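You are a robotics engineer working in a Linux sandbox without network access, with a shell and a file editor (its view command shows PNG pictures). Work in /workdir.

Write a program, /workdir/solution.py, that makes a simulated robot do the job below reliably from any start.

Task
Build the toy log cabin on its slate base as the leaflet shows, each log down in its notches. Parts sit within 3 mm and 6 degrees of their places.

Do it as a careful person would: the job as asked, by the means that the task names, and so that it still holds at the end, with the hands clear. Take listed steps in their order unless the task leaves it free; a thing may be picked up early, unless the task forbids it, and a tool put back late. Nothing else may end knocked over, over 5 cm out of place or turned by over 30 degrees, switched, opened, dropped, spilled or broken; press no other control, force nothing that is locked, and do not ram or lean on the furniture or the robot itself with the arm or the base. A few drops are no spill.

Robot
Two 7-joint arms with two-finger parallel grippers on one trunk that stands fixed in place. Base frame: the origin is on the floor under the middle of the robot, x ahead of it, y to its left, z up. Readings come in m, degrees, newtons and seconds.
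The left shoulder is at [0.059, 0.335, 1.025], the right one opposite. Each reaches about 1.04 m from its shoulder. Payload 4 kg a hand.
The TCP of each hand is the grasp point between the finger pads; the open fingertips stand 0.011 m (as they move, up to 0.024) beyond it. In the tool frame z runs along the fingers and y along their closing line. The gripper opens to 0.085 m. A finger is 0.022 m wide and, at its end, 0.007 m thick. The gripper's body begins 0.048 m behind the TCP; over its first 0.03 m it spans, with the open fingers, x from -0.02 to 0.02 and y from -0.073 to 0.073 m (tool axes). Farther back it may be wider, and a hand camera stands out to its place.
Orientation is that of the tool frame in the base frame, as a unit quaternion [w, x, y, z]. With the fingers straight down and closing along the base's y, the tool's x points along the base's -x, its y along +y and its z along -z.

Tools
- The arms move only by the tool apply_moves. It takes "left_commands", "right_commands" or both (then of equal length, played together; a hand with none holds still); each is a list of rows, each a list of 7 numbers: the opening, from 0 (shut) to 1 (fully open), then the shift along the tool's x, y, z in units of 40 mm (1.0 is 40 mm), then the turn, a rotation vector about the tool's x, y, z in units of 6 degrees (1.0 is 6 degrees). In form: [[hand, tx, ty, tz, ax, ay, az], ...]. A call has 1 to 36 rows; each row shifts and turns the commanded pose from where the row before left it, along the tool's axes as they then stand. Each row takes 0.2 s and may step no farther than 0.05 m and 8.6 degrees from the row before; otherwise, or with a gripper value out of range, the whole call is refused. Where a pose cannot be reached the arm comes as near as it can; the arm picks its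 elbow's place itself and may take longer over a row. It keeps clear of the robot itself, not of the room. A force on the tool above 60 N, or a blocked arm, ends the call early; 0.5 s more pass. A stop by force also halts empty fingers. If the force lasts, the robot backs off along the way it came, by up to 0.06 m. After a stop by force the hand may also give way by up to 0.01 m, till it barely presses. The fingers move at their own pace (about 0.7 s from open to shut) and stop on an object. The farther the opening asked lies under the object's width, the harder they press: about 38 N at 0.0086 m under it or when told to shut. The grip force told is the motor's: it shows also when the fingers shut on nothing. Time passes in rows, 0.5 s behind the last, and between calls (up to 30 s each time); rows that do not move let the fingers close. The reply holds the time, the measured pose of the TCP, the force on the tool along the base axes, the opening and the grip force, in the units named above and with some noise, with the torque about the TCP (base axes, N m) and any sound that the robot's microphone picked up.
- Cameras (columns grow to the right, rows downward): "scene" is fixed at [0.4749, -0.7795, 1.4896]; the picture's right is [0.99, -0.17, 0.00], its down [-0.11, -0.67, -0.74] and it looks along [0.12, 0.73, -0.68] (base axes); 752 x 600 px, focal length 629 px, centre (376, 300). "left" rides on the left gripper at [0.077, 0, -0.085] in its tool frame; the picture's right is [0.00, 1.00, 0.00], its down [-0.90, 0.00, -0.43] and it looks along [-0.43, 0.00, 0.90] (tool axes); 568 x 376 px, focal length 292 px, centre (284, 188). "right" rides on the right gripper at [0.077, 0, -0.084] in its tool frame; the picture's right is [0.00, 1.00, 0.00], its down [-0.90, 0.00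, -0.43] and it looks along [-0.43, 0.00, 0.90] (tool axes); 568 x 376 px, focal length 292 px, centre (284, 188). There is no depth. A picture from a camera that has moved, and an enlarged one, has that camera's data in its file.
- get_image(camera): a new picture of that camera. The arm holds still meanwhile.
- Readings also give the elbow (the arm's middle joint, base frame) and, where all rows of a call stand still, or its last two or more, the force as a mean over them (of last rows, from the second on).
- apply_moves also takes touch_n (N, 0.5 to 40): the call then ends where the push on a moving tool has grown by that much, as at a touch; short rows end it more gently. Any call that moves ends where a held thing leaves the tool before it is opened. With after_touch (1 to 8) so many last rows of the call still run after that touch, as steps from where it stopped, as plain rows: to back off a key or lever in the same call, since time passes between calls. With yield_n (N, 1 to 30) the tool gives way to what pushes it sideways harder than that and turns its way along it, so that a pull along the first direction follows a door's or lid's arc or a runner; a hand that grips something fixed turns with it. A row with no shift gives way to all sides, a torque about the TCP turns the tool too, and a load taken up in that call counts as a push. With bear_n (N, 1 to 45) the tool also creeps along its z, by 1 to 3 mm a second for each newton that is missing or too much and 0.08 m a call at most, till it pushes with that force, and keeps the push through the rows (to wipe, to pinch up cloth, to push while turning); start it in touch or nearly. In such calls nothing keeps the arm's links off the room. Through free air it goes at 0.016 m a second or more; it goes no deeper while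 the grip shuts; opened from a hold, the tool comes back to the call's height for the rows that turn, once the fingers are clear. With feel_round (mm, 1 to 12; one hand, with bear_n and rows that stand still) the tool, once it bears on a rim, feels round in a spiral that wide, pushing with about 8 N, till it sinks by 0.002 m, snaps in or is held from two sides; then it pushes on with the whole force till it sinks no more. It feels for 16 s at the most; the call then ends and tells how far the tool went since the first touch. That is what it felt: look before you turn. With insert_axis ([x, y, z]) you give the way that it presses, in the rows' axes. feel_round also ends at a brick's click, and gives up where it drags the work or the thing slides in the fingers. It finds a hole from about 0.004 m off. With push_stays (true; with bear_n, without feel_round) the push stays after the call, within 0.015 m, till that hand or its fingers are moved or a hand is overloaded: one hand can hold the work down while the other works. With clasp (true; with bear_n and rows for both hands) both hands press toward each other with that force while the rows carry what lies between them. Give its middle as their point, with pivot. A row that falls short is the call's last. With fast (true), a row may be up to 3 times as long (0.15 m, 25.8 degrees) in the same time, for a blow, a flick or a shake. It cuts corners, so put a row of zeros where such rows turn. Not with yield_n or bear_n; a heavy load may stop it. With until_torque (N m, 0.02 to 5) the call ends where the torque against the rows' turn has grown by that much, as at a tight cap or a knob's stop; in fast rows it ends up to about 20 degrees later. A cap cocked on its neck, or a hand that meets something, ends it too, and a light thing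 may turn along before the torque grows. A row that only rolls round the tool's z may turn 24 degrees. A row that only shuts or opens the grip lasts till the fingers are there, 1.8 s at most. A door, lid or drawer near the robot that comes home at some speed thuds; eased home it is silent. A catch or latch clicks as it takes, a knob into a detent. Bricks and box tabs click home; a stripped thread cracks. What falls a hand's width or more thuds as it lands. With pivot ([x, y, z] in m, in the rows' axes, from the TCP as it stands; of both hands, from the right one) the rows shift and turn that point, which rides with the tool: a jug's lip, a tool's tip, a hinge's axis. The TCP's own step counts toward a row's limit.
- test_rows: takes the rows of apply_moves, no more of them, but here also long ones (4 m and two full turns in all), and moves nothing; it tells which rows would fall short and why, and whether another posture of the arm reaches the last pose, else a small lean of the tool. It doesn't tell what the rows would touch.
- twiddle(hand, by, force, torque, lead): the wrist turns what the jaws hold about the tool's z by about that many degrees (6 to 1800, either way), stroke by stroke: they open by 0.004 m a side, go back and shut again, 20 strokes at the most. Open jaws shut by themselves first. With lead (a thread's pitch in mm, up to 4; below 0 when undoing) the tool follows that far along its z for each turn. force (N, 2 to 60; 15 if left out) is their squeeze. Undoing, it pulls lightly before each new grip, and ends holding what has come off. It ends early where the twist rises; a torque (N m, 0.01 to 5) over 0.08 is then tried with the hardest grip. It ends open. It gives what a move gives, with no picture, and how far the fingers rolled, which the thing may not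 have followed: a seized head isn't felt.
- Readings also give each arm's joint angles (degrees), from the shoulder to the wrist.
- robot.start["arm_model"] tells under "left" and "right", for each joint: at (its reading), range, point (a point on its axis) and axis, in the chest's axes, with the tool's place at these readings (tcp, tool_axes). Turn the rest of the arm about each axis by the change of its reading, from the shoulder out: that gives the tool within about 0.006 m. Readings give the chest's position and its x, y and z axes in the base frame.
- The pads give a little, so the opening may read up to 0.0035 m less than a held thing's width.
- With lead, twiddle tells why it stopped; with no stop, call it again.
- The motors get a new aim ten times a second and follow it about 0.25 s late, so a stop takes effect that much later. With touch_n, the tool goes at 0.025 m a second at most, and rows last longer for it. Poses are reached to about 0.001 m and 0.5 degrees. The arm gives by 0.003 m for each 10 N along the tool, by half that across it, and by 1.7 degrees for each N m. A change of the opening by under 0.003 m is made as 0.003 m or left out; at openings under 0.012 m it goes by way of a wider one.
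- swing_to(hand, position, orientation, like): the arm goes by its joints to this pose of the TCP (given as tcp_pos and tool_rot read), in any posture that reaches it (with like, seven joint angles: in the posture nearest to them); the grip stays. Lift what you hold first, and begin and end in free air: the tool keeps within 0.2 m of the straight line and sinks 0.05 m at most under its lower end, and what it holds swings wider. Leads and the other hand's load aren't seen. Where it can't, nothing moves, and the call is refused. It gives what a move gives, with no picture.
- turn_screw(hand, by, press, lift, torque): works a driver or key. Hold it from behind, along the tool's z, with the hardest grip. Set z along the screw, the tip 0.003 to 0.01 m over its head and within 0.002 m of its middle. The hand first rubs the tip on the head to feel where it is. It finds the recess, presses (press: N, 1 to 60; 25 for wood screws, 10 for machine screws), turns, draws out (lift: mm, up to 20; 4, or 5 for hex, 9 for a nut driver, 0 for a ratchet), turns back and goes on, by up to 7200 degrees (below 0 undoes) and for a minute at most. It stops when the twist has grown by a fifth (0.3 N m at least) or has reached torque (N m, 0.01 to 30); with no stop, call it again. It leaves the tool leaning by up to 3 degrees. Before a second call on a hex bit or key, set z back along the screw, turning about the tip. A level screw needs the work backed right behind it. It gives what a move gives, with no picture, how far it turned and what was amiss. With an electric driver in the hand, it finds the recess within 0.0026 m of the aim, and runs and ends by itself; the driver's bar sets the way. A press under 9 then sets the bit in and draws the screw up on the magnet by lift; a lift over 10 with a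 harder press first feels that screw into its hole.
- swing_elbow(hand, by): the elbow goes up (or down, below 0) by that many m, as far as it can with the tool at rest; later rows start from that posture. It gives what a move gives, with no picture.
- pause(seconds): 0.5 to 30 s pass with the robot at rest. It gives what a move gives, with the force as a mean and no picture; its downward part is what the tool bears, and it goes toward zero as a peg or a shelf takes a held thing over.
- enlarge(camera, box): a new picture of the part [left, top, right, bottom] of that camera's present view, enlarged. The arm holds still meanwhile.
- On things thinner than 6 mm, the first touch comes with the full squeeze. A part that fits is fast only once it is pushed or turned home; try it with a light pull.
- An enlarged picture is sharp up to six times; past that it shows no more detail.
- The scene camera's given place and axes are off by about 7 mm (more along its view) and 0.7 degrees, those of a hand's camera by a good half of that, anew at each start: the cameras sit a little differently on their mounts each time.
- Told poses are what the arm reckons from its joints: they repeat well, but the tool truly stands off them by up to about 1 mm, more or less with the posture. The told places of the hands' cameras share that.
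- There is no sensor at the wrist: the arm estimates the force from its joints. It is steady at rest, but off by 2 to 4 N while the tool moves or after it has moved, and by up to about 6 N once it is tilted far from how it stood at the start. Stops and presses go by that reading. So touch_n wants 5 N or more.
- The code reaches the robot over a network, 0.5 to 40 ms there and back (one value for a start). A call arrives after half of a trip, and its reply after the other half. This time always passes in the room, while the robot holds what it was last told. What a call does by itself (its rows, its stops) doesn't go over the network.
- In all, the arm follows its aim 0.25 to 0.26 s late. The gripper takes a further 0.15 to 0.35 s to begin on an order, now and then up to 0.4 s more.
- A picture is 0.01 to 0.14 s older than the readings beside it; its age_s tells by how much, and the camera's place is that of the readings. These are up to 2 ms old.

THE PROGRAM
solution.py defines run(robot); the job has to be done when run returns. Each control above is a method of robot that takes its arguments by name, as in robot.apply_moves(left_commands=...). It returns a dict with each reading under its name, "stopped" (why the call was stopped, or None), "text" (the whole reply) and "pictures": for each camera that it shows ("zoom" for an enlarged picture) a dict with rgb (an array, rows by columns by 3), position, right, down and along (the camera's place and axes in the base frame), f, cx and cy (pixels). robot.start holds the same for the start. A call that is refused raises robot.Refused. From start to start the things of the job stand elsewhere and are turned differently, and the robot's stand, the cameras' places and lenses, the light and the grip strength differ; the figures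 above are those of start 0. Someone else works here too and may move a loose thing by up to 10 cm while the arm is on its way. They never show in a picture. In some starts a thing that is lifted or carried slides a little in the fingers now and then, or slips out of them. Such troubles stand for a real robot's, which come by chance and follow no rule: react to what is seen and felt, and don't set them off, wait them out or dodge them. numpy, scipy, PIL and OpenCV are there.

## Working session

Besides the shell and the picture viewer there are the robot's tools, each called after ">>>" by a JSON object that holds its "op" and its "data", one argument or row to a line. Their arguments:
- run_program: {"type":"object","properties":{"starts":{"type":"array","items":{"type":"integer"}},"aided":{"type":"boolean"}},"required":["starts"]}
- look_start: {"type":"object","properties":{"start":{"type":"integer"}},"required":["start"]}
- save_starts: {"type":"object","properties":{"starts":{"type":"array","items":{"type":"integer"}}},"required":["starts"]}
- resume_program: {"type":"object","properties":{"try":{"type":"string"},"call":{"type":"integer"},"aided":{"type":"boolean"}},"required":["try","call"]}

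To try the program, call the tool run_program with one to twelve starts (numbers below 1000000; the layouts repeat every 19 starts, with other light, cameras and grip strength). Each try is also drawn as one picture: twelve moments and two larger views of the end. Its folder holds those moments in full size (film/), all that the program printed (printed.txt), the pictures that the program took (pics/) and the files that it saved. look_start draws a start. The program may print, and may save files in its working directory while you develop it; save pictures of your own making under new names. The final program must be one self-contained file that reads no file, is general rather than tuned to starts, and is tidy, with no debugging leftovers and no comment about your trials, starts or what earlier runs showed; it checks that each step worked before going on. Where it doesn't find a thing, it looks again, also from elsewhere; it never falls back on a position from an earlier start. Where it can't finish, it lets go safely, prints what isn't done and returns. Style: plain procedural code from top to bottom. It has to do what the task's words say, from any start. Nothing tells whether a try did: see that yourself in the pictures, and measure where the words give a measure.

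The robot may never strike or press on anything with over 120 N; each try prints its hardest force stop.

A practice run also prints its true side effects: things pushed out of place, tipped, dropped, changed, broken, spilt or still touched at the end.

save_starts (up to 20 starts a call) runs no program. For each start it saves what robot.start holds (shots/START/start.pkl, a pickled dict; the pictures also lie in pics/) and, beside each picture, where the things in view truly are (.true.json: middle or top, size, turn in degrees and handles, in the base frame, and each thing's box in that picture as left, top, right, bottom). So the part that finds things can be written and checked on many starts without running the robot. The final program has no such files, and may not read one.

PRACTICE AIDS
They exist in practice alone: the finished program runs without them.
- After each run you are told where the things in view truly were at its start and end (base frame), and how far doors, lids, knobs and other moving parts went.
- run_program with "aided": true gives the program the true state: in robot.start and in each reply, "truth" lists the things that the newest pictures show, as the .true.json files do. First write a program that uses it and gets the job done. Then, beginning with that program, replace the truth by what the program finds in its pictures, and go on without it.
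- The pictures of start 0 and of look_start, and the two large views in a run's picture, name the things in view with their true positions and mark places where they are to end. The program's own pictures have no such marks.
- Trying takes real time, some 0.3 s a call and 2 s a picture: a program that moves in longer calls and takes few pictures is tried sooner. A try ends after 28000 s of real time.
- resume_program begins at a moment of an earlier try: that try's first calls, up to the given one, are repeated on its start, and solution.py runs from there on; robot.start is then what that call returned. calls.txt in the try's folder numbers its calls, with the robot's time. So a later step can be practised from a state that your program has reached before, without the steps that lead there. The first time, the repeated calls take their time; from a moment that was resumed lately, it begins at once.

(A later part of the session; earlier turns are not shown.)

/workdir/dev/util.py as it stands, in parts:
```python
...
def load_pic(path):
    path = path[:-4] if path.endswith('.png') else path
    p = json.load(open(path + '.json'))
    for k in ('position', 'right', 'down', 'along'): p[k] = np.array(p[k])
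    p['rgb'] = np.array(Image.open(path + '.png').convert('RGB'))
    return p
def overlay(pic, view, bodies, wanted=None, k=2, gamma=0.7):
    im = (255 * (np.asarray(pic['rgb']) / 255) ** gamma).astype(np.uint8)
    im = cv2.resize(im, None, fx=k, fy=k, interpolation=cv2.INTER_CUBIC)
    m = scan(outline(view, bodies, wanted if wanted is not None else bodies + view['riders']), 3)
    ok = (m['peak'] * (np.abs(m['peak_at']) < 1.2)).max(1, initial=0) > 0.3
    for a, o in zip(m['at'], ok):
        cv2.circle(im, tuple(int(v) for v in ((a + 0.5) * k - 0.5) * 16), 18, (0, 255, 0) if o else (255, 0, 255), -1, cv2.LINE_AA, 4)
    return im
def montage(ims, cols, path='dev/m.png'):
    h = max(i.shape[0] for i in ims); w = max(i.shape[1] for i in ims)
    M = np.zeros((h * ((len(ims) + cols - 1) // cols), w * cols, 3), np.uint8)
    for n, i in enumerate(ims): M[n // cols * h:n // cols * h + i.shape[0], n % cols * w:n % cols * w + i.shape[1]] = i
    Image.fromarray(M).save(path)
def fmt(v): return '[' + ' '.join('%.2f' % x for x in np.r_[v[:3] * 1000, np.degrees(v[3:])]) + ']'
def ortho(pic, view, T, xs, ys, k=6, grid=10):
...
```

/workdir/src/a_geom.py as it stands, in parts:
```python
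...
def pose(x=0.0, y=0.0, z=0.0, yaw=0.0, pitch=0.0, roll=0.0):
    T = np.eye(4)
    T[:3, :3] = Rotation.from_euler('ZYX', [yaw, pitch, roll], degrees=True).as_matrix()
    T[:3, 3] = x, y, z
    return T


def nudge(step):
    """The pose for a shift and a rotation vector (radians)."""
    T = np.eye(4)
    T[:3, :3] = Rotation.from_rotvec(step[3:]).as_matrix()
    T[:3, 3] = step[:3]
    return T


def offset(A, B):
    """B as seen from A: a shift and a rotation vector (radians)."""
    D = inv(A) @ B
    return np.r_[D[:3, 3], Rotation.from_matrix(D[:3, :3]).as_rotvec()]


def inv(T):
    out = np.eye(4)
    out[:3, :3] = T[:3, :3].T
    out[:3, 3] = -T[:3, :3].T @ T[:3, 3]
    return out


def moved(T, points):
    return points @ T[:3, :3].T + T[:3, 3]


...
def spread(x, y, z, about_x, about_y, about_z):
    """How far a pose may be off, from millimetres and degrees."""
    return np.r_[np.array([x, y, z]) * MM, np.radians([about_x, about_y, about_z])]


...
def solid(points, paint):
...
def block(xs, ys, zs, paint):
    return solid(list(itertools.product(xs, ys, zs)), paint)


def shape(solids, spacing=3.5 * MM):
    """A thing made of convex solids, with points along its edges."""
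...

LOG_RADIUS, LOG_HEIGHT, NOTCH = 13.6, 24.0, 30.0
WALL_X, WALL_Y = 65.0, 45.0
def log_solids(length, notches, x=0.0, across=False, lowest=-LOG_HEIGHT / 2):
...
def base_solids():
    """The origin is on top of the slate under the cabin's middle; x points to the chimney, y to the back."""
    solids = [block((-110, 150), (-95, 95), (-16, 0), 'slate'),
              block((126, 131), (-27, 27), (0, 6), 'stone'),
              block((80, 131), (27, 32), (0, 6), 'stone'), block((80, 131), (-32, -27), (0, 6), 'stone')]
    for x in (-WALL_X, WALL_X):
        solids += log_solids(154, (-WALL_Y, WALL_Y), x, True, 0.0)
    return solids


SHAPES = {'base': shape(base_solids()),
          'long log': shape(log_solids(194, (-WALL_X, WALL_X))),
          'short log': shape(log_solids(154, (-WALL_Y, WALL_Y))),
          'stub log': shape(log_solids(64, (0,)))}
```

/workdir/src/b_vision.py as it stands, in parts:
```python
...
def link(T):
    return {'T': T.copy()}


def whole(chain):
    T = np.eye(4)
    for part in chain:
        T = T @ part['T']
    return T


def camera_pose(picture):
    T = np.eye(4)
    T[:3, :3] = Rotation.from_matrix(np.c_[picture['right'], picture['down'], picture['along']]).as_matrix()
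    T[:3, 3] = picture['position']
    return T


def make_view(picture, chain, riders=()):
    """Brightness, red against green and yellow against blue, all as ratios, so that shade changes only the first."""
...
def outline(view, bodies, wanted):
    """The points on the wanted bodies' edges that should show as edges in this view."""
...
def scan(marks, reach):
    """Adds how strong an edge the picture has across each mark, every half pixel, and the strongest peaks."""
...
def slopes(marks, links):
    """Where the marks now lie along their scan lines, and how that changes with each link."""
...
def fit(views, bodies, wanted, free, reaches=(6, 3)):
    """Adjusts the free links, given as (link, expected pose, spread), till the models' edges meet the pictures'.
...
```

```bash
cd /workdir; head -16 runs/006_start0/printed.txt; python3 - <<'E'
for f in ['src/a_geom.py','src/b_vision.py','dev/util.py']: exec(open(f).read())
L=pickle.load(open('runs/006_start0/log.pkl','rb'))
print([(i,l['tag']) for i,l in enumerate(L)])
g=lambda l:(255*(l['pic']['rgb']/255)**0.75).astype(np.uint8)
montage([g(l) for l in L if l['tag'] in('gable zoom','roof zoom','chimney zoom')],3)
E
```

```text
left err [-0.18 0.60 -0.13 -0.09 -0.13 -0.24] None [-13, 12, -3, 93, -1, 65, 10] 0.0851 0.0 [1.0, 0.7, 0.1]
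right err [0.12 -0.70 -0.08 0.01 0.21 -0.11] None [18, 14, 0, 90, 4, 66, -20] 0.0851 0.0 [-0.9, -0.4, 0.0]
right err [0.41 1.76 -0.03 -0.08 -0.13 0.11] None [31, 43, 1, 72, 6, 39, -34] 0.0851 0.1 [-0.7, -1.8, -0.4]
right err [0.09 -0.38 0.27 -0.01 -0.07 0.24] None [20, 48, -20, 80, 33, 27, 34] 0.0851 0.0 [-1.5, -0.9, 0.3]
right err [-0.23 -0.26 0.89 0.10 0.12 -0.06] None [36, 46, 14, 84, -27, 24, -76] 0.0851 0.1 [-0.8, -1.3, 0.6]
right err [0.25 -0.50 -0.26 0.09 -0.12 -0.24] None [62, 49, 34, 100, 8, -4, -36] 0.0851 0.2 [-1.3, -0.6, 1.4]
right err [-0.91 1.20 0.96 0.34 -0.18 0.07] None [11, 47, 0, 73, 8, 36, -17] 0.0851 0.1 [-0.6, 0.1, 0.5]
right err [0.37 -0.49 -0.43 0.15 0.06 0.20] None [-15, 54, -10, 70, -34, 46, -58] 0.0851 0.1 [-0.9, -0.2, -0.7]
right err [1.81 -1.11 -0.10 -0.07 -0.23 -0.03] None [22, 58, -8, 53, 38, 64, 49] 0.0851 0.0 [-0.9, 0.3, 1.7]
right err [0.73 0.10 -0.41 0.14 0.13 -0.08] None [-8, 47, -7, 73, 6, 32, 0] 0.0851 0.1 [-2.3, -1.9, 0.1]
right err [-0.37 -0.36 0.97 0.13 -0.10 -0.05] None [8, 54, -6, 70, 45, 43, 49] 0.0851 0.0 [-1.4, -0.9, 0.8]
right err [-0.30 -0.82 -0.43 0.15 0.08 -0.02] None [-11, 37, 1, 96, -27, 15, -55] 0.0851 0.0 [-1.1, -1.6, 0.3]
right err [-0.39 0.70 -0.34 0.02 -0.04 -0.11] None [-24, 18, -18, 106, 4, 33, 6] 0.0851 0.0 [-1.7, -2.5, 0.0]
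right err [0.24 -0.80 0.63 -0.01 0.13 -0.08] None [-26, 46, 2, 59, -19, 86, -60] 0.0851 0.0 [0.8, 0.5, -1.4]
right err [-0.53 -0.50 0.35 0.23 0.13 -0.02] None [-7, 58, -7, 28, 7, 104, 4] 0.0851 0.1 [-1.1, -0.7, 0.4]
right err [0.56 0.90 -0.95 -0.20 -0.18 -0.16] None [-27, 38, -16, 77, 4, 42, 15] 0.0851 0.1 [0.1, -2.1, -0.2]
[(0, 'start'), (1, 'start'), (2, 'base'), (3, 'base'), (4, 'base'), (5, 'base'), (6, 'gable'), (7, 'gable zoom'), (8, 'gable'), (9, 'gable zoom'), (10, 'gable'), (11, 'gable zoom'), (12, 'roof'), (13, 'roof zoom'), (14, 'roof'), (15, 'roof zoom'), (16, 'roof'), (17, 'roof zoom'), (18, 'chimney'), (19, 'chimney zoom'), (20, 'chimney'), (21, 'chimney zoom'), (22, 'chimney'), (23, 'chimney zoom'), (24, 'fingers'), (25, 'fingers zoom'), (26, 'fingers'), (27, 'fingers zoom'), (28, 'fingers'), (29, 'fingers zoom'), (30, 'fingers'), (31, 'fingers zoom'), (32, 'fingers'), (33, 'fingers zoom')]
```

View /workdir/dev/m.png

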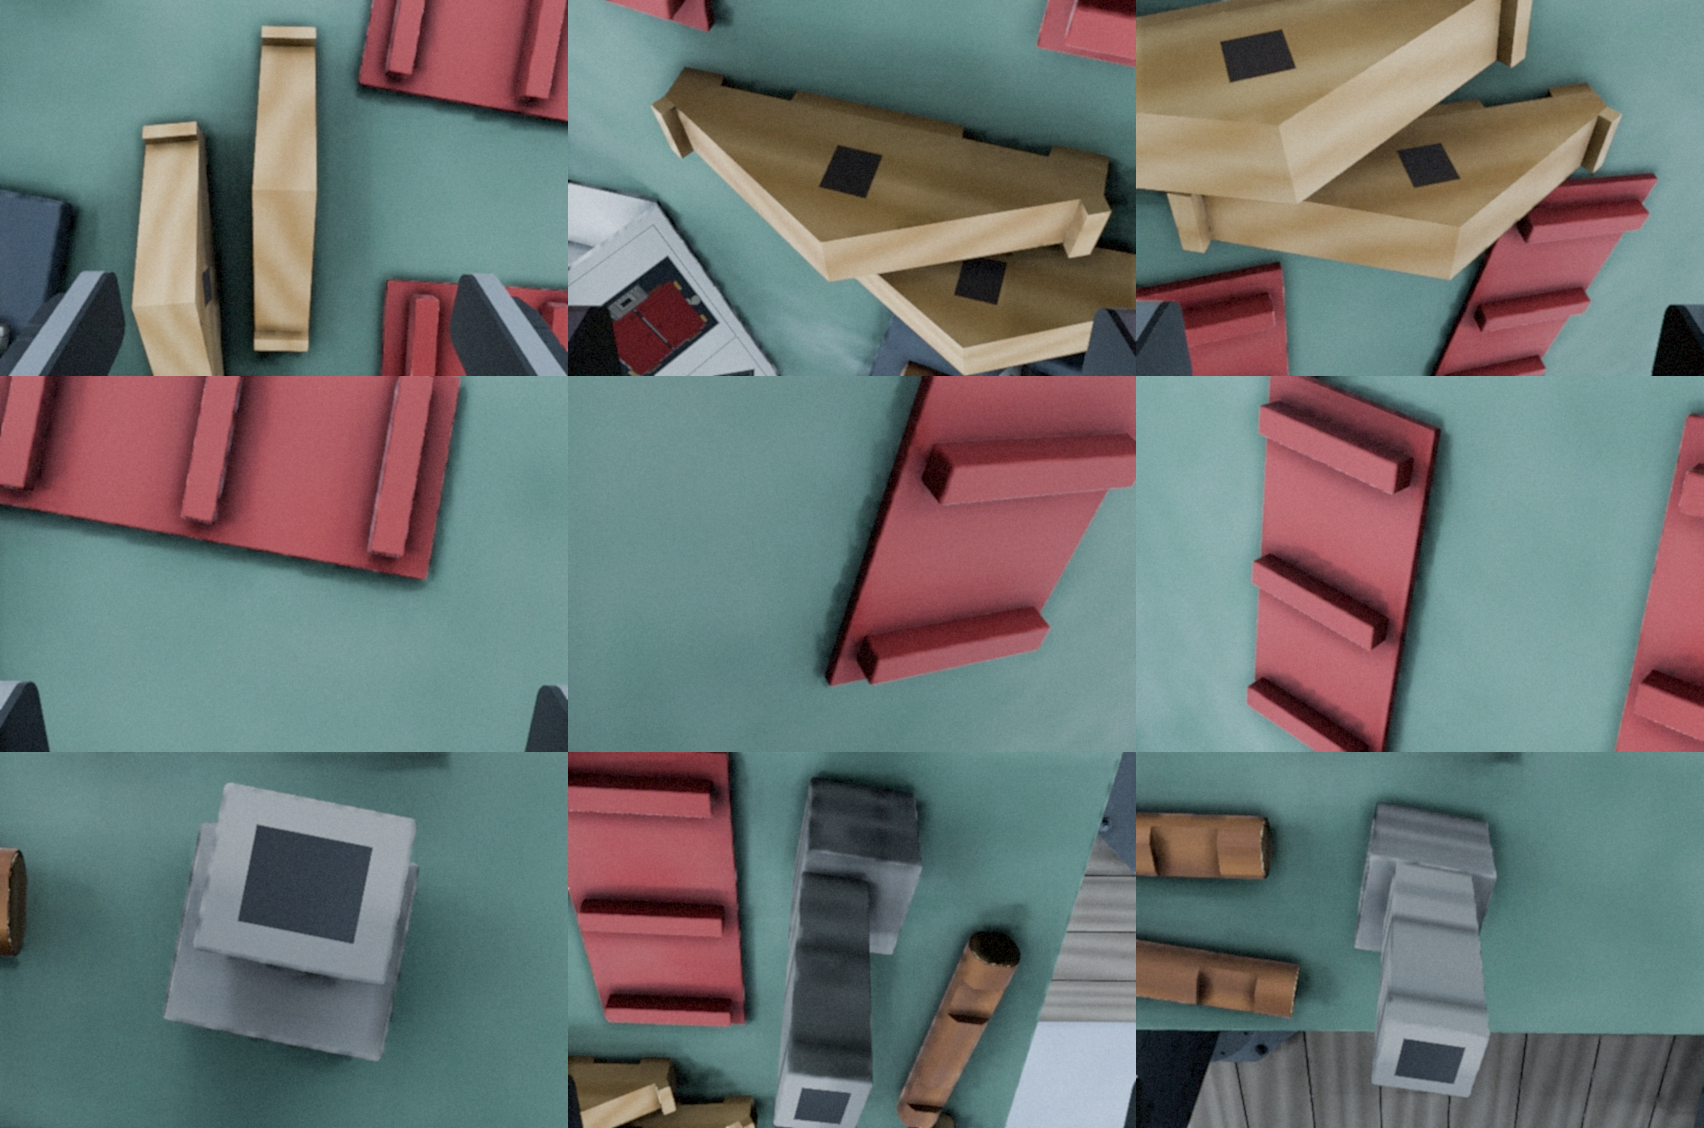

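```bash
cd /workdir; sed -i 's/block((-110, 150), (-95, 95)/block((-115, 145), (-95, 95)/; s/13.6, 24.0, 30.0/13.6, 24.0, 28.5/' src/a_geom.py; cat > dev/t2.py <<'E'
for f in ['src/a_geom.py','src/b_vision.py','dev/util.py']: exec(open(f).read())
L=pickle.load(open('runs/006_start0/log.pkl','rb'))
R=[l for l in L if l['hand']=='right']
told=inv(R[0]['tool'])@camera_pose(R[0]['pic'])
told=told@nudge(np.mean([offset(told,inv(l['tool'])@camera_pose(l['pic'])) for l in R],0));mount=link(told)
for l in R:
    l['t']=link(camera_pose(l['pic'])@inv(told)); l['v']=make_view(l['pic'],[l['t'],mount])
views=[l['v'] for l in L[2:6]]
bodies=[];free=[]
table=link(pose(z=0.74))
for t in json.load(open('shots/0/pics/000_scene.true.json'))['things']:
    n=t['name']
    if n=='slate base': T=pose(*t['centre'][:2],0.016,t['yaw'])@pose(-0.015);n='base'
    elif n in SHAPES: T=pose(*t['centre'][:2],0.012,t['yaw'])
    else: continue
    b={'shape':SHAPES[n],'chain':[table,link(T)],'name':n,'T0':T};bodies.append(b);free.append((b['chain'][1],T,spread(1,1,0,0,0,1)))
fit(views,bodies,bodies,[(mount,told,spread(4,4,4,.5,.5,.5))],reaches=(12,8))
free+=[(mount,told,spread(4,4,4,.5,.5,.5))]+[(l['t'],l['t']['T'].copy(),spread(.3,.3,.3,.05,.05,.05)) for l in L[2:6]]
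s=fit(views,bodies,bodies,free,reaches=(6,3,3))
print(fmt(offset(told,mount['T'])),fmt(offset(free[0][1],free[0][0]['T'])))
G=pose(0.789,-0.211,0.74,-1)
C=pose(0.601,-0.396,0.74,-11)
F=pose(0.86,-0.37,0.74,-10)
o=lambda i,T,xs,ys,k=5:ortho(L[i]['pic'],L[i]['v'],T,xs,ys,k)
montage([o(9,G@pose(y=-0.013,roll=90),(-90,90),(-5,70),8),np.hstack([o(21,C@pose(y=-0.013,roll=90),(-40,40),(-5,150),4),o(21,C@pose(y=-0.025,roll=90),(-40,40),(-5,150),4),o(19,C@pose(z=0.142),(-30,47),(-39,39),8)[:620]])],1)
montage([o(12,F@pose(z=0.003),(-60,60),(-110,110),4),o(16,F@pose(z=0.003),(-60,60),(-110,110),4),o(16,F@pose(z=0.013),(-60,60),(-110,110),4)],3,'dev/m2.png')
E
python3 dev/t2.py
```

```text
[-1.40 0.38 6.31 0.23 0.28 -0.62] [-0.44 0.32 -0.00 -0.00 0.00 -0.09]
```

View /workdir/dev/m.png

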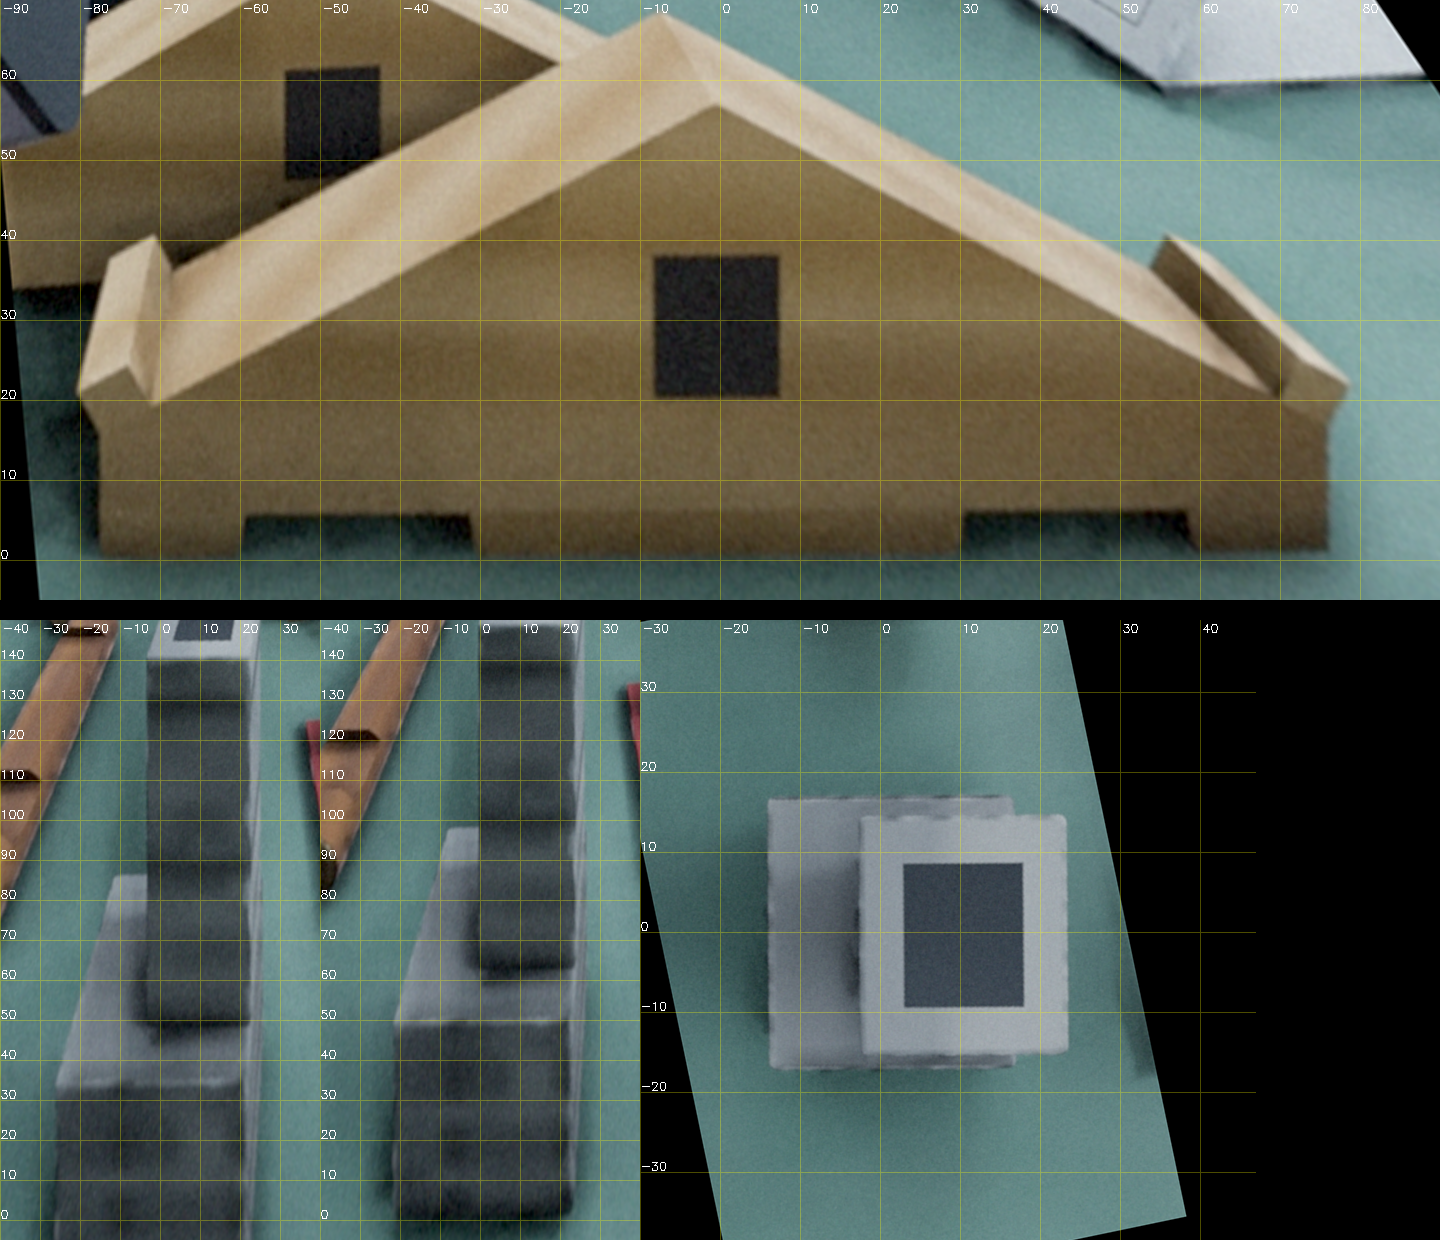

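View /workdir/dev/m2.png

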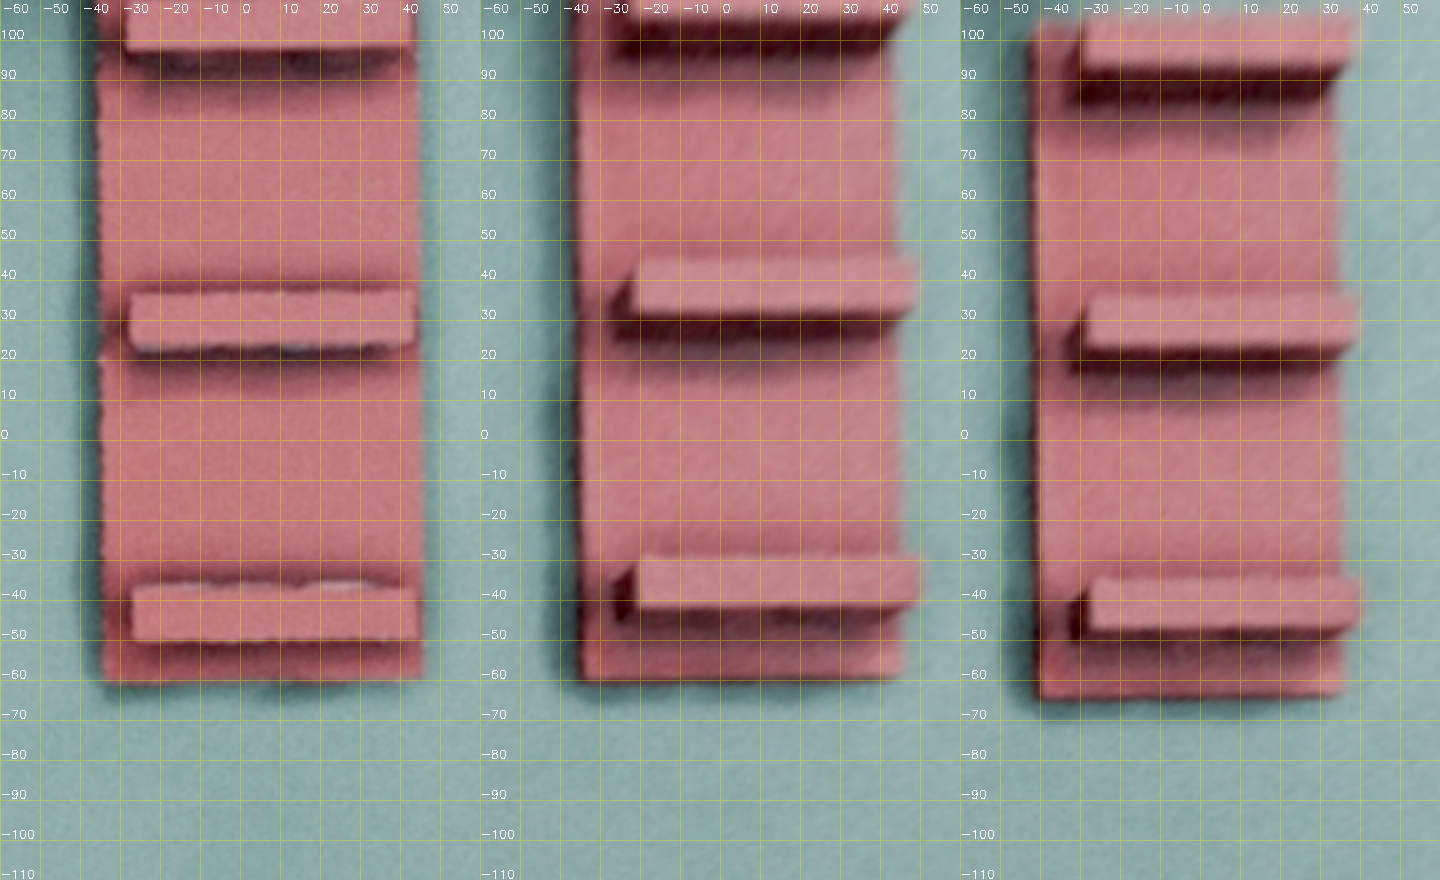

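```bash
cd /workdir; cat >> dev/t2.py <<'E'
def tip(w): return 0.011+np.sqrt(0.0575**2-(w/2-0.0057)**2)-0.044
ims=[]
for i in (24,30):
    l=L[i];w=l['width'];T=l['t']['T']
    for s in (1,-1):
        X=np.eye(4);X[:3,:3]=np.array([[0,s,0],[0,0,1],[s,0,0]]).T;X[:3,3]=[0.011,s*w/2,tip(w)]
        ims.append(o(i,T@X,(-10,35),(-75,10),6))
    X=np.eye(4);X[:3,:3]=np.array([[1,0,0],[0,0,1],[0,-1,0]]).T;X[:3,3]=[0,w/2,tip(w)]
    if i==24: ims.append(o(i,T@X,(-22,22),(-75,10),6))
M=np.hstack(ims)
g=lambda l:(255*(l['pic']['rgb']/255)**0.6).astype(np.uint8)
montage([M,np.hstack([g(L[24]),g(L[30]),g(L[31])])],1)
E
python3 dev/t2.py
```

```text
[-1.40 0.38 6.31 0.23 0.28 -0.62] [-0.44 0.32 -0.00 -0.00 0.00 -0.09]
```

View /workdir/dev/m.png

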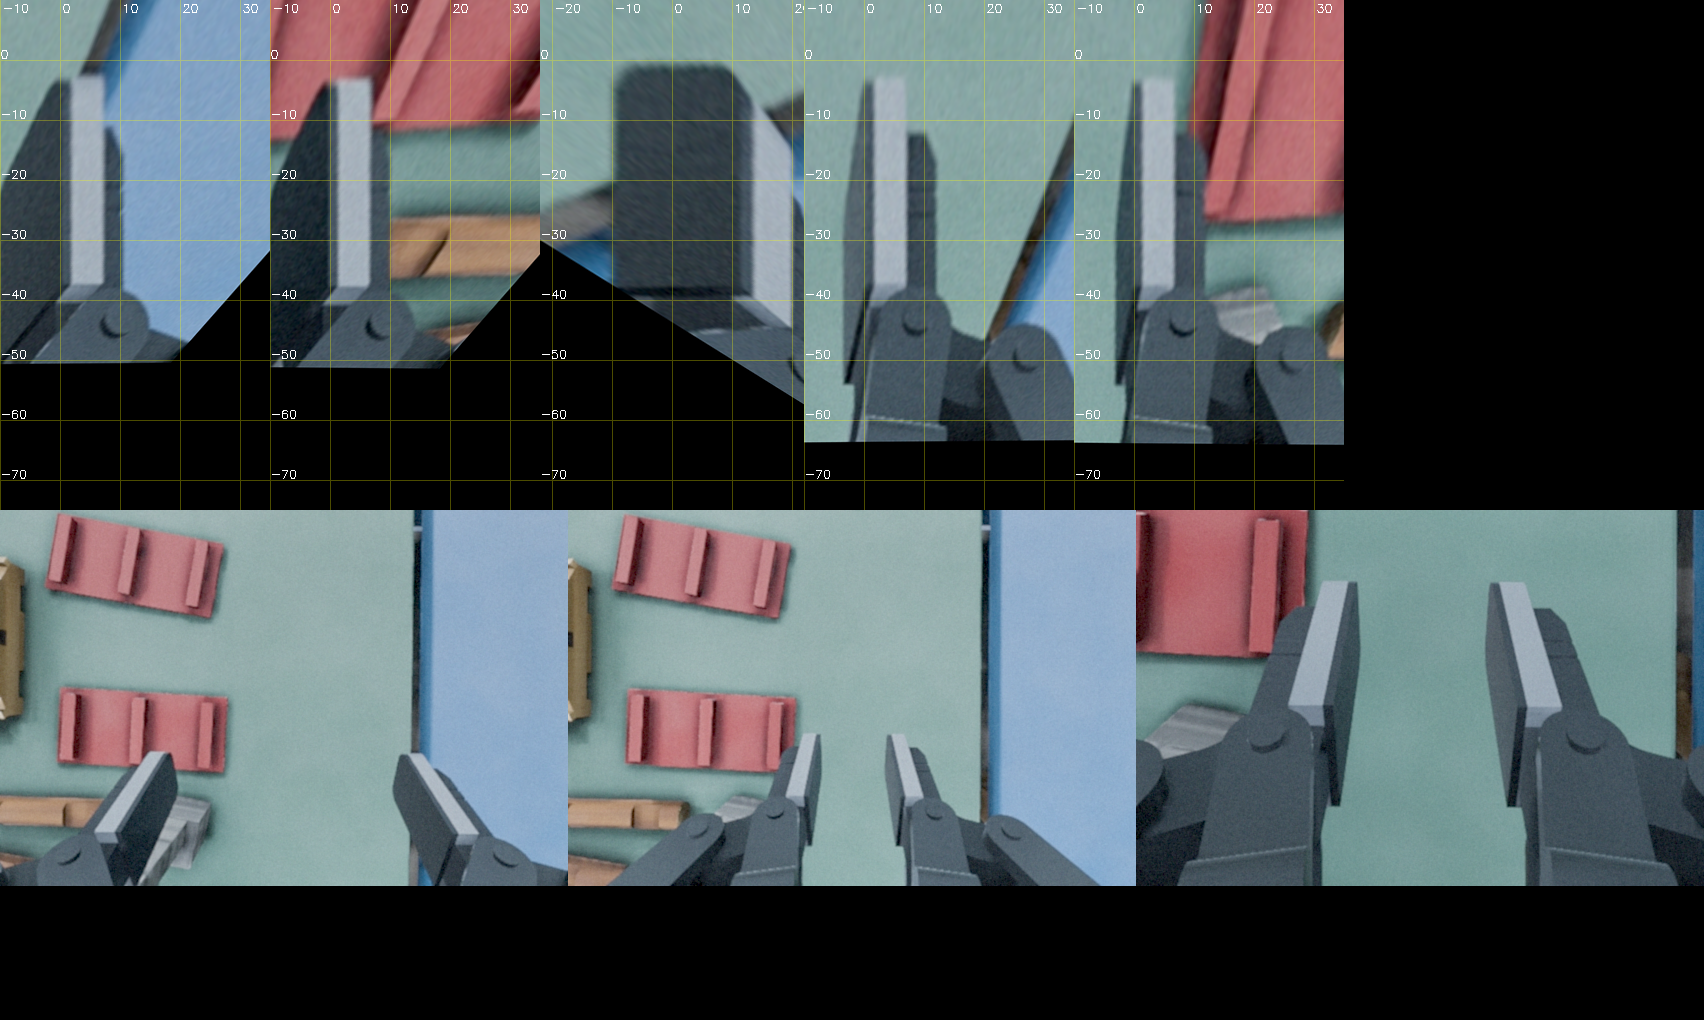

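```bash
cd /workdir; cat > dev/t3.py <<'E'
for f in ['src/a_geom.py','src/b_vision.py','dev/util.py']: exec(open(f).read())
from scipy.spatial import cKDTree
P=dict(r=13.6,notch=28.5,wx=65,wy=45,ll=194,ls=154,lb=64,lsill=154,s0=-115,s1=145,sy=95,fx0=80,fxi=126,fxo=131,fyi=26,fyo=31,fh=8,
 gw=13,gl=77,gh=57,gs=28,lip0=79.3,lipw=7,liph=6,gn=28.4,wz0=20,wz1=38,ww=8,
 rw=39,rl=90,rt=4,bw=6,bl=33,bh=16,bs=70,cx=22.5,cy=25,cz=50,k0=-3.5,k1=22.5,ky=15,kh=142,hx0=2,hx1=17,hy=9,
 px=11,p0=0,p1=1.3,p2=6.7,pz0=-37.5,pz1=0,pr=3.5,tip0=11,lk=57.5)
def build(P):
    global LOG_RADIUS,NOTCH
    p=type('o',(),P);LOG_RADIUS,NOTCH=p.r,p.notch
    S={}
    b=[block((p.s0,p.s1),(-p.sy,p.sy),(-16,0),'slate'),block((p.fxi,p.fxo),(-p.fyi,p.fyi),(0,p.fh),'stone')]+[block((p.fx0,p.fxo),(s*p.fyi,s*p.fyo),(0,p.fh),'stone') for s in(-1,1)]
    for x in(-p.wx,p.wx): b+=log_solids(p.lsill,(-p.wy,p.wy),x,True,0.0)
    S['base']=b;S['long log']=log_solids(p.ll,(-p.wx,p.wx));S['short log']=log_solids(p.ls,(-p.wy,p.wy));S['stub log']=log_solids(p.lb,(0,))
    c,s=np.cos(np.radians(p.gs)),np.sin(np.radians(p.gs))
    pr=lambda o,w,paint:solid([(x,y,z) for x,z in o for y in(-w,w)],paint)
    g=[pr([(0,p.gh)]+[(k*p.gl,z) for k in(-1,1) for z in(6,p.gh-p.gl*s/c)],p.gw,'gable'),block((-45+p.gn/2,45-p.gn/2),(-p.gw,p.gw),(0,6),'gable'),block((-p.ww,p.ww),(-p.gw-.2,p.gw+.2),(p.wz0,p.wz1),'black')]
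    for k in(-1,1):
        g+=[block((k*(45+p.gn/2),k*p.gl),(-p.gw,p.gw),(0,6),'gable'),pr([(k*(a*c+h*s),p.gh-a*s+h*c) for a in(p.lip0,p.lip0+p.lipw) for h in(0,p.liph)],p.gw,'gable')]
    S['gable']=g
    S['roof']=[block((-p.rw,p.rw),(-p.rl,p.rl),(0,p.rt),'roof')]+[block((-p.bl,p.bl),(y-p.bw,y+p.bw),(p.rt,p.bh),'roof') for y in(-p.bs,0,p.bs)]
    S['chimney']=[block((-p.cx,p.cx),(-p.cy,p.cy),(0,p.cz),'stone'),block((p.k0,p.k1),(-p.ky,p.ky),(p.cz,p.kh),'stone'),block((p.hx0,p.hx1),(-p.hy,p.hy),(p.kh,p.kh+.2),'black')]
    for w in (85,70,45,27,10):
        tip=p.tip0+np.sqrt(p.lk**2-(w/2-5.7)**2)-np.sqrt(p.lk**2-36.8**2)
        o=[(k*x,tip+z) for k in(-1,1) for x,z in[(p.px,p.pz0),(p.px,p.pz1-p.pr),(p.px-.3*p.pr,p.pz1-.3*p.pr),(p.px-p.pr,p.pz1)]]
        f=[]
        for k in(-1,1):
            f+=[solid([(x,k*(w/2+y),z) for x,z in o for y in ys],paint) for ys,paint in[((p.p0,p.p1),'pad'),((p.p1,p.p2),'plate')]]
            f+=[block((-6,6),(k*(w/2+7),k*(w/2+13)),(tip-40,tip-11),'blind'),solid([(x,k*y,z) for x in(-19,19) for y,z in[(w/2+1,tip-39),(w/2+32,tip-42),(5,-75),(50,-85)]],'blind')]
        S[w]=f
    return {k:shape(v) for k,v in S.items()}
SH=build(P)
L=pickle.load(open('runs/006_start0/log.pkl','rb'))
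R=[l for l in L if l['hand']=='right']
told=inv(R[0]['tool'])@camera_pose(R[0]['pic'])
told=told@nudge(np.mean([offset(told,inv(l['tool'])@camera_pose(l['pic'])) for l in R],0));mr=link(told@nudge(spread(-1.4,.4,6.3,.23,.28,-.62)))
tl=inv(L[0]['tool'])@camera_pose(L[0]['pic']);ml=link(tl@nudge(spread(-3.9,.8,-6,.22,-.1,.06)))
free=[(mr,told,spread(5,5,8,.5,.5,.5)),(ml,tl,spread(5,5,8,.5,.5,.5))]
V=[dict(pic=l['pic'],w=int(round(l['width']*1000)),m=mr,told=told) for l in R[1:]]
V+=[dict(pic=load_pic('runs/005_start0/pics/'+n),w=85,m=ml,told=tl) for n in ['010_left','012_left','013_zoom','015_left','018_left','020_left','023_left','025_left','026_zoom','028_left','029_zoom','030_zoom']]
V+=[dict(pic=load_pic('runs/004_start0/pics/'+n),w=85,m=ml,told=tl) for n in ['018_left','019_zoom','020_zoom','021_zoom','022_zoom','023_zoom']]
fingers=[];last=None
for v in V:
    T=camera_pose(v['pic'])@inv(v['told'])
    if last is None or np.abs(offset(last0,T)).max()>3e-3: last=link(T);last0=T;free.append((last,T,spread(.3,.3,.3,.05,.05,.05)))
    fb={'name':v['w'],'shape':SH[v['w']],'chain':[last]};fingers.append(fb)
    v['v']=make_view(v['pic'],[last,v['m']],[fb])
views=[v['v'] for v in V]
bodies=[];bf=[]
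th=json.load(open('shots/0/pics/000_scene.true.json'))['things']
for t in th+[dict(name='roof',centre=(0.870,-0.341),yaw=-9.5),dict(name='roof',centre=(0,0),yaw=-4)]:
    n=t['name'];T=pose(*t['centre'][:2],0.752 if 'log' in n else 0.74,t['yaw'])
    if n=='slate base': T=T@pose(-0.015,0,0.016);n='base'
    if n=='roof' and t['centre'][0]==0:
        v=views[22];C=whole(v['chain']);ray=C[:3,:3]@np.r_[(np.array([138,221])-v['centre'])/v['f'],1];T=pose(*(C[:3,3]+ray*(0.756-C[2,3])/ray[2])[:2],0.74,-3)
    b={'shape':SH[n],'chain':[link(T)],'name':n};bodies.append(b);bf.append((b['chain'][0],T,spread(*((5,5,0,0,0,5) if n=='roof' else (.6,.6,0,0,0,.6)))))
big=[v for v in views if v['f']<300]
fit(big,bodies,bodies,bf,reaches=(8,4))
free+=bf;keys=list(P);P0=dict(P)
for it,(reach,width) in enumerate([(8,3),(6,2),(5,1.5),(4,1),(3,.8),(3,.7),(3,.7)]):
    SH=build(P)
    for b in bodies+fingers: b['shape']=SH[b['name']]
    D={n:np.zeros((len(s['edges']),3,len(keys))) for n,s in SH.items()}
    if it<2 or it==4:
      pass
    for j,k in enumerate(keys):
        S2=build({**P,k:P[k]+1e-4})
        for n in SH:
            a,b=SH[n]['edges'][:,:3],S2[n]['edges'][:,:3]
            d,i=cKDTree(b).query(a);D[n][:,:,j]=np.where(d[:,None]<1e-6,(b[i]-a)/1e-4,0)
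    links=[f[0] for f in free];st=np.r_[1/np.maximum(np.concatenate([f[2] for f in free]),1e-7)**2,np.ones(len(keys))/2**2]
    H=np.diag(st);g=-st*np.r_[np.concatenate([offset(e,l['T']) for l,e,_ in free]),[P[k]-P0[k] for k in keys]]
    for v in views:
        z=max(1,v['f']/500);m=scan(outline(v,bodies,bodies+v['riders']),int(reach*z));now,J=slopes(m,links);K=np.zeros((len(now),len(keys)))
        for o in np.unique(m['owner']):
            b=m['bodies'][o];mine=m['owner']==o;i=cKDTree(b['shape']['edges'][:,:3]).query(m['local'][mine])[1]
            T=inv(whole(v['chain']))@whole(b['chain']);seen=moved(T,m['local'][mine]);a=m['across'][mine]
            pull=np.c_[a,-(a*seen[:,:2]).sum(1)/seen[:,2]]*(v['f']/seen[:,2:])@T[:3,:3]
            K[mine]=np.einsum('ni,nij->nj',pull,D[b['name']][i])
        J=np.c_[J,K];miss=m['peak_at']-now[:,None];sh=m['peak']**2*np.exp(-.5*(miss/width/z)**2);sh/=sh.sum(1,keepdims=True)+.15
        H+=(J.T*sh.sum(1))@J/z**2;g+=J.T@(sh*miss).sum(1)/z**2
    step=np.linalg.solve(H,g)*1.3
    for k,l in enumerate(links): l['T']=l['T']@nudge(step[6*k:6*k+6])
    for j,k in enumerate(keys): P[k]+=step[6*len(links)+j]
sd=np.sqrt(np.diag(np.linalg.inv(H)))[6*len(links):]
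print(' '.join('%s=%.2f(%.2f)'%(k,P[k],s) for k,s in zip(keys,sd)))
for l,e,_ in free[:2]+bf: print(fmt(offset(e,l['T'])),end=' ')
print(np.std([offset(e,l['T']) for l,e,_ in free[2:-len(bf)]],0)*[1e3,1e3,1e3,57,57,57])
SH=build(P)
for b in bodies+fingers: b['shape']=SH[b['name']]
montage([overlay(V[i]['pic'],views[i],bodies,k=1) for i in (1,7,10,14,19,29,33,40,45)],3)
E
time python3 dev/t3.py
```

```text
r=14.09(0.01) notch=27.82(0.04) wx=65.07(0.02) wy=44.92(0.03) ll=193.13(0.15) ls=154.08(0.14) lb=64.98(0.10) lsill=155.09(0.09) s0=-114.29(0.06) s1=144.14(0.06) sy=94.36(0.04) fx0=79.56(0.09) fxi=125.69(0.06) fxo=131.29(0.07) fyi=25.33(0.03) fyo=31.25(0.04) fh=6.51(0.05) gw=13.89(0.02) gl=77.08(0.08) gh=56.24(0.06) gs=27.74(0.05) lip0=79.98(0.07) lipw=8.74(0.09) liph=5.45(0.06) gn=27.98(0.16) wz0=21.08(0.11) wz1=37.19(0.11) ww=7.33(0.05) rw=40.01(0.02) rl=88.56(0.04) rt=3.90(0.05) bw=6.12(0.02) bl=33.18(0.03) bh=14.41(0.05) bs=70.23(0.03) cx=22.24(0.05) cy=25.01(0.05) cz=48.97(0.16) k0=-2.84(0.10) k1=22.58(0.08) ky=14.95(0.05) kh=141.65(0.13) hx0=2.54(0.13) hx1=16.92(0.12) hy=8.65(0.08) px=10.66(0.02) p0=0.22(0.02) p1=1.59(0.02) p2=7.12(0.03) pz0=-37.19(1.16) pz1=-0.20(1.16) pr=3.76(0.10) tip0=11.11(1.16) lk=56.97(0.20)
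[-1.29 0.25 6.58 0.11 0.20 -0.39] [-3.33 1.04 -9.44 0.21 -0.20 0.13] [-0.72 -0.46 -0.00 -0.00 0.00 -0.30] [-0.85 -0.27 -0.00 -0.00 0.00 0.50] [-0.14 -0.10 -0.00 -0.00 0.00 0.47] [-0.32 0.40 -0.00 0.00 -0.00 0.76] [-0.26 0.06 -0.00 -0.00 -0.00 -0.36] [0.33 -0.24 0.00 -0.00 -0.00 0.01] [-0.29 -0.09 0.00 0.00 0.00 0.11] [-0.02 0.82 -0.00 0.00 0.00 -0.14] [0.20 0.52 -0.00 0.00 -0.00 -0.37] [0.62 0.52 -0.00 -0.00 0.00 -0.37] [0.04 0.28 -0.00 0.00 0.00 -0.37] [-0.08 -0.20 0.00 0.00 0.00 -0.19] [-0.46 0.59 -0.00 0.00 0.00 0.05] [-0.37 0.82 -0.00 0.00 -0.00 0.17] [-0.56 0.81 -0.00 0.00 -0.00 0.09] [0.00 -0.30 -0.00 0.00 -0.00 -0.56] [-0.77 -1.69 0.00 0.00 0.00 -0.17] [0.16 2.43 0.00 0.00 0.00 -0.07] [0.66209202 0.51098135 0.41760286 0.04831269 0.05079086 0.03789864]
real	0m54.355s
user	1m6.286s
sys	0m0.368s
```

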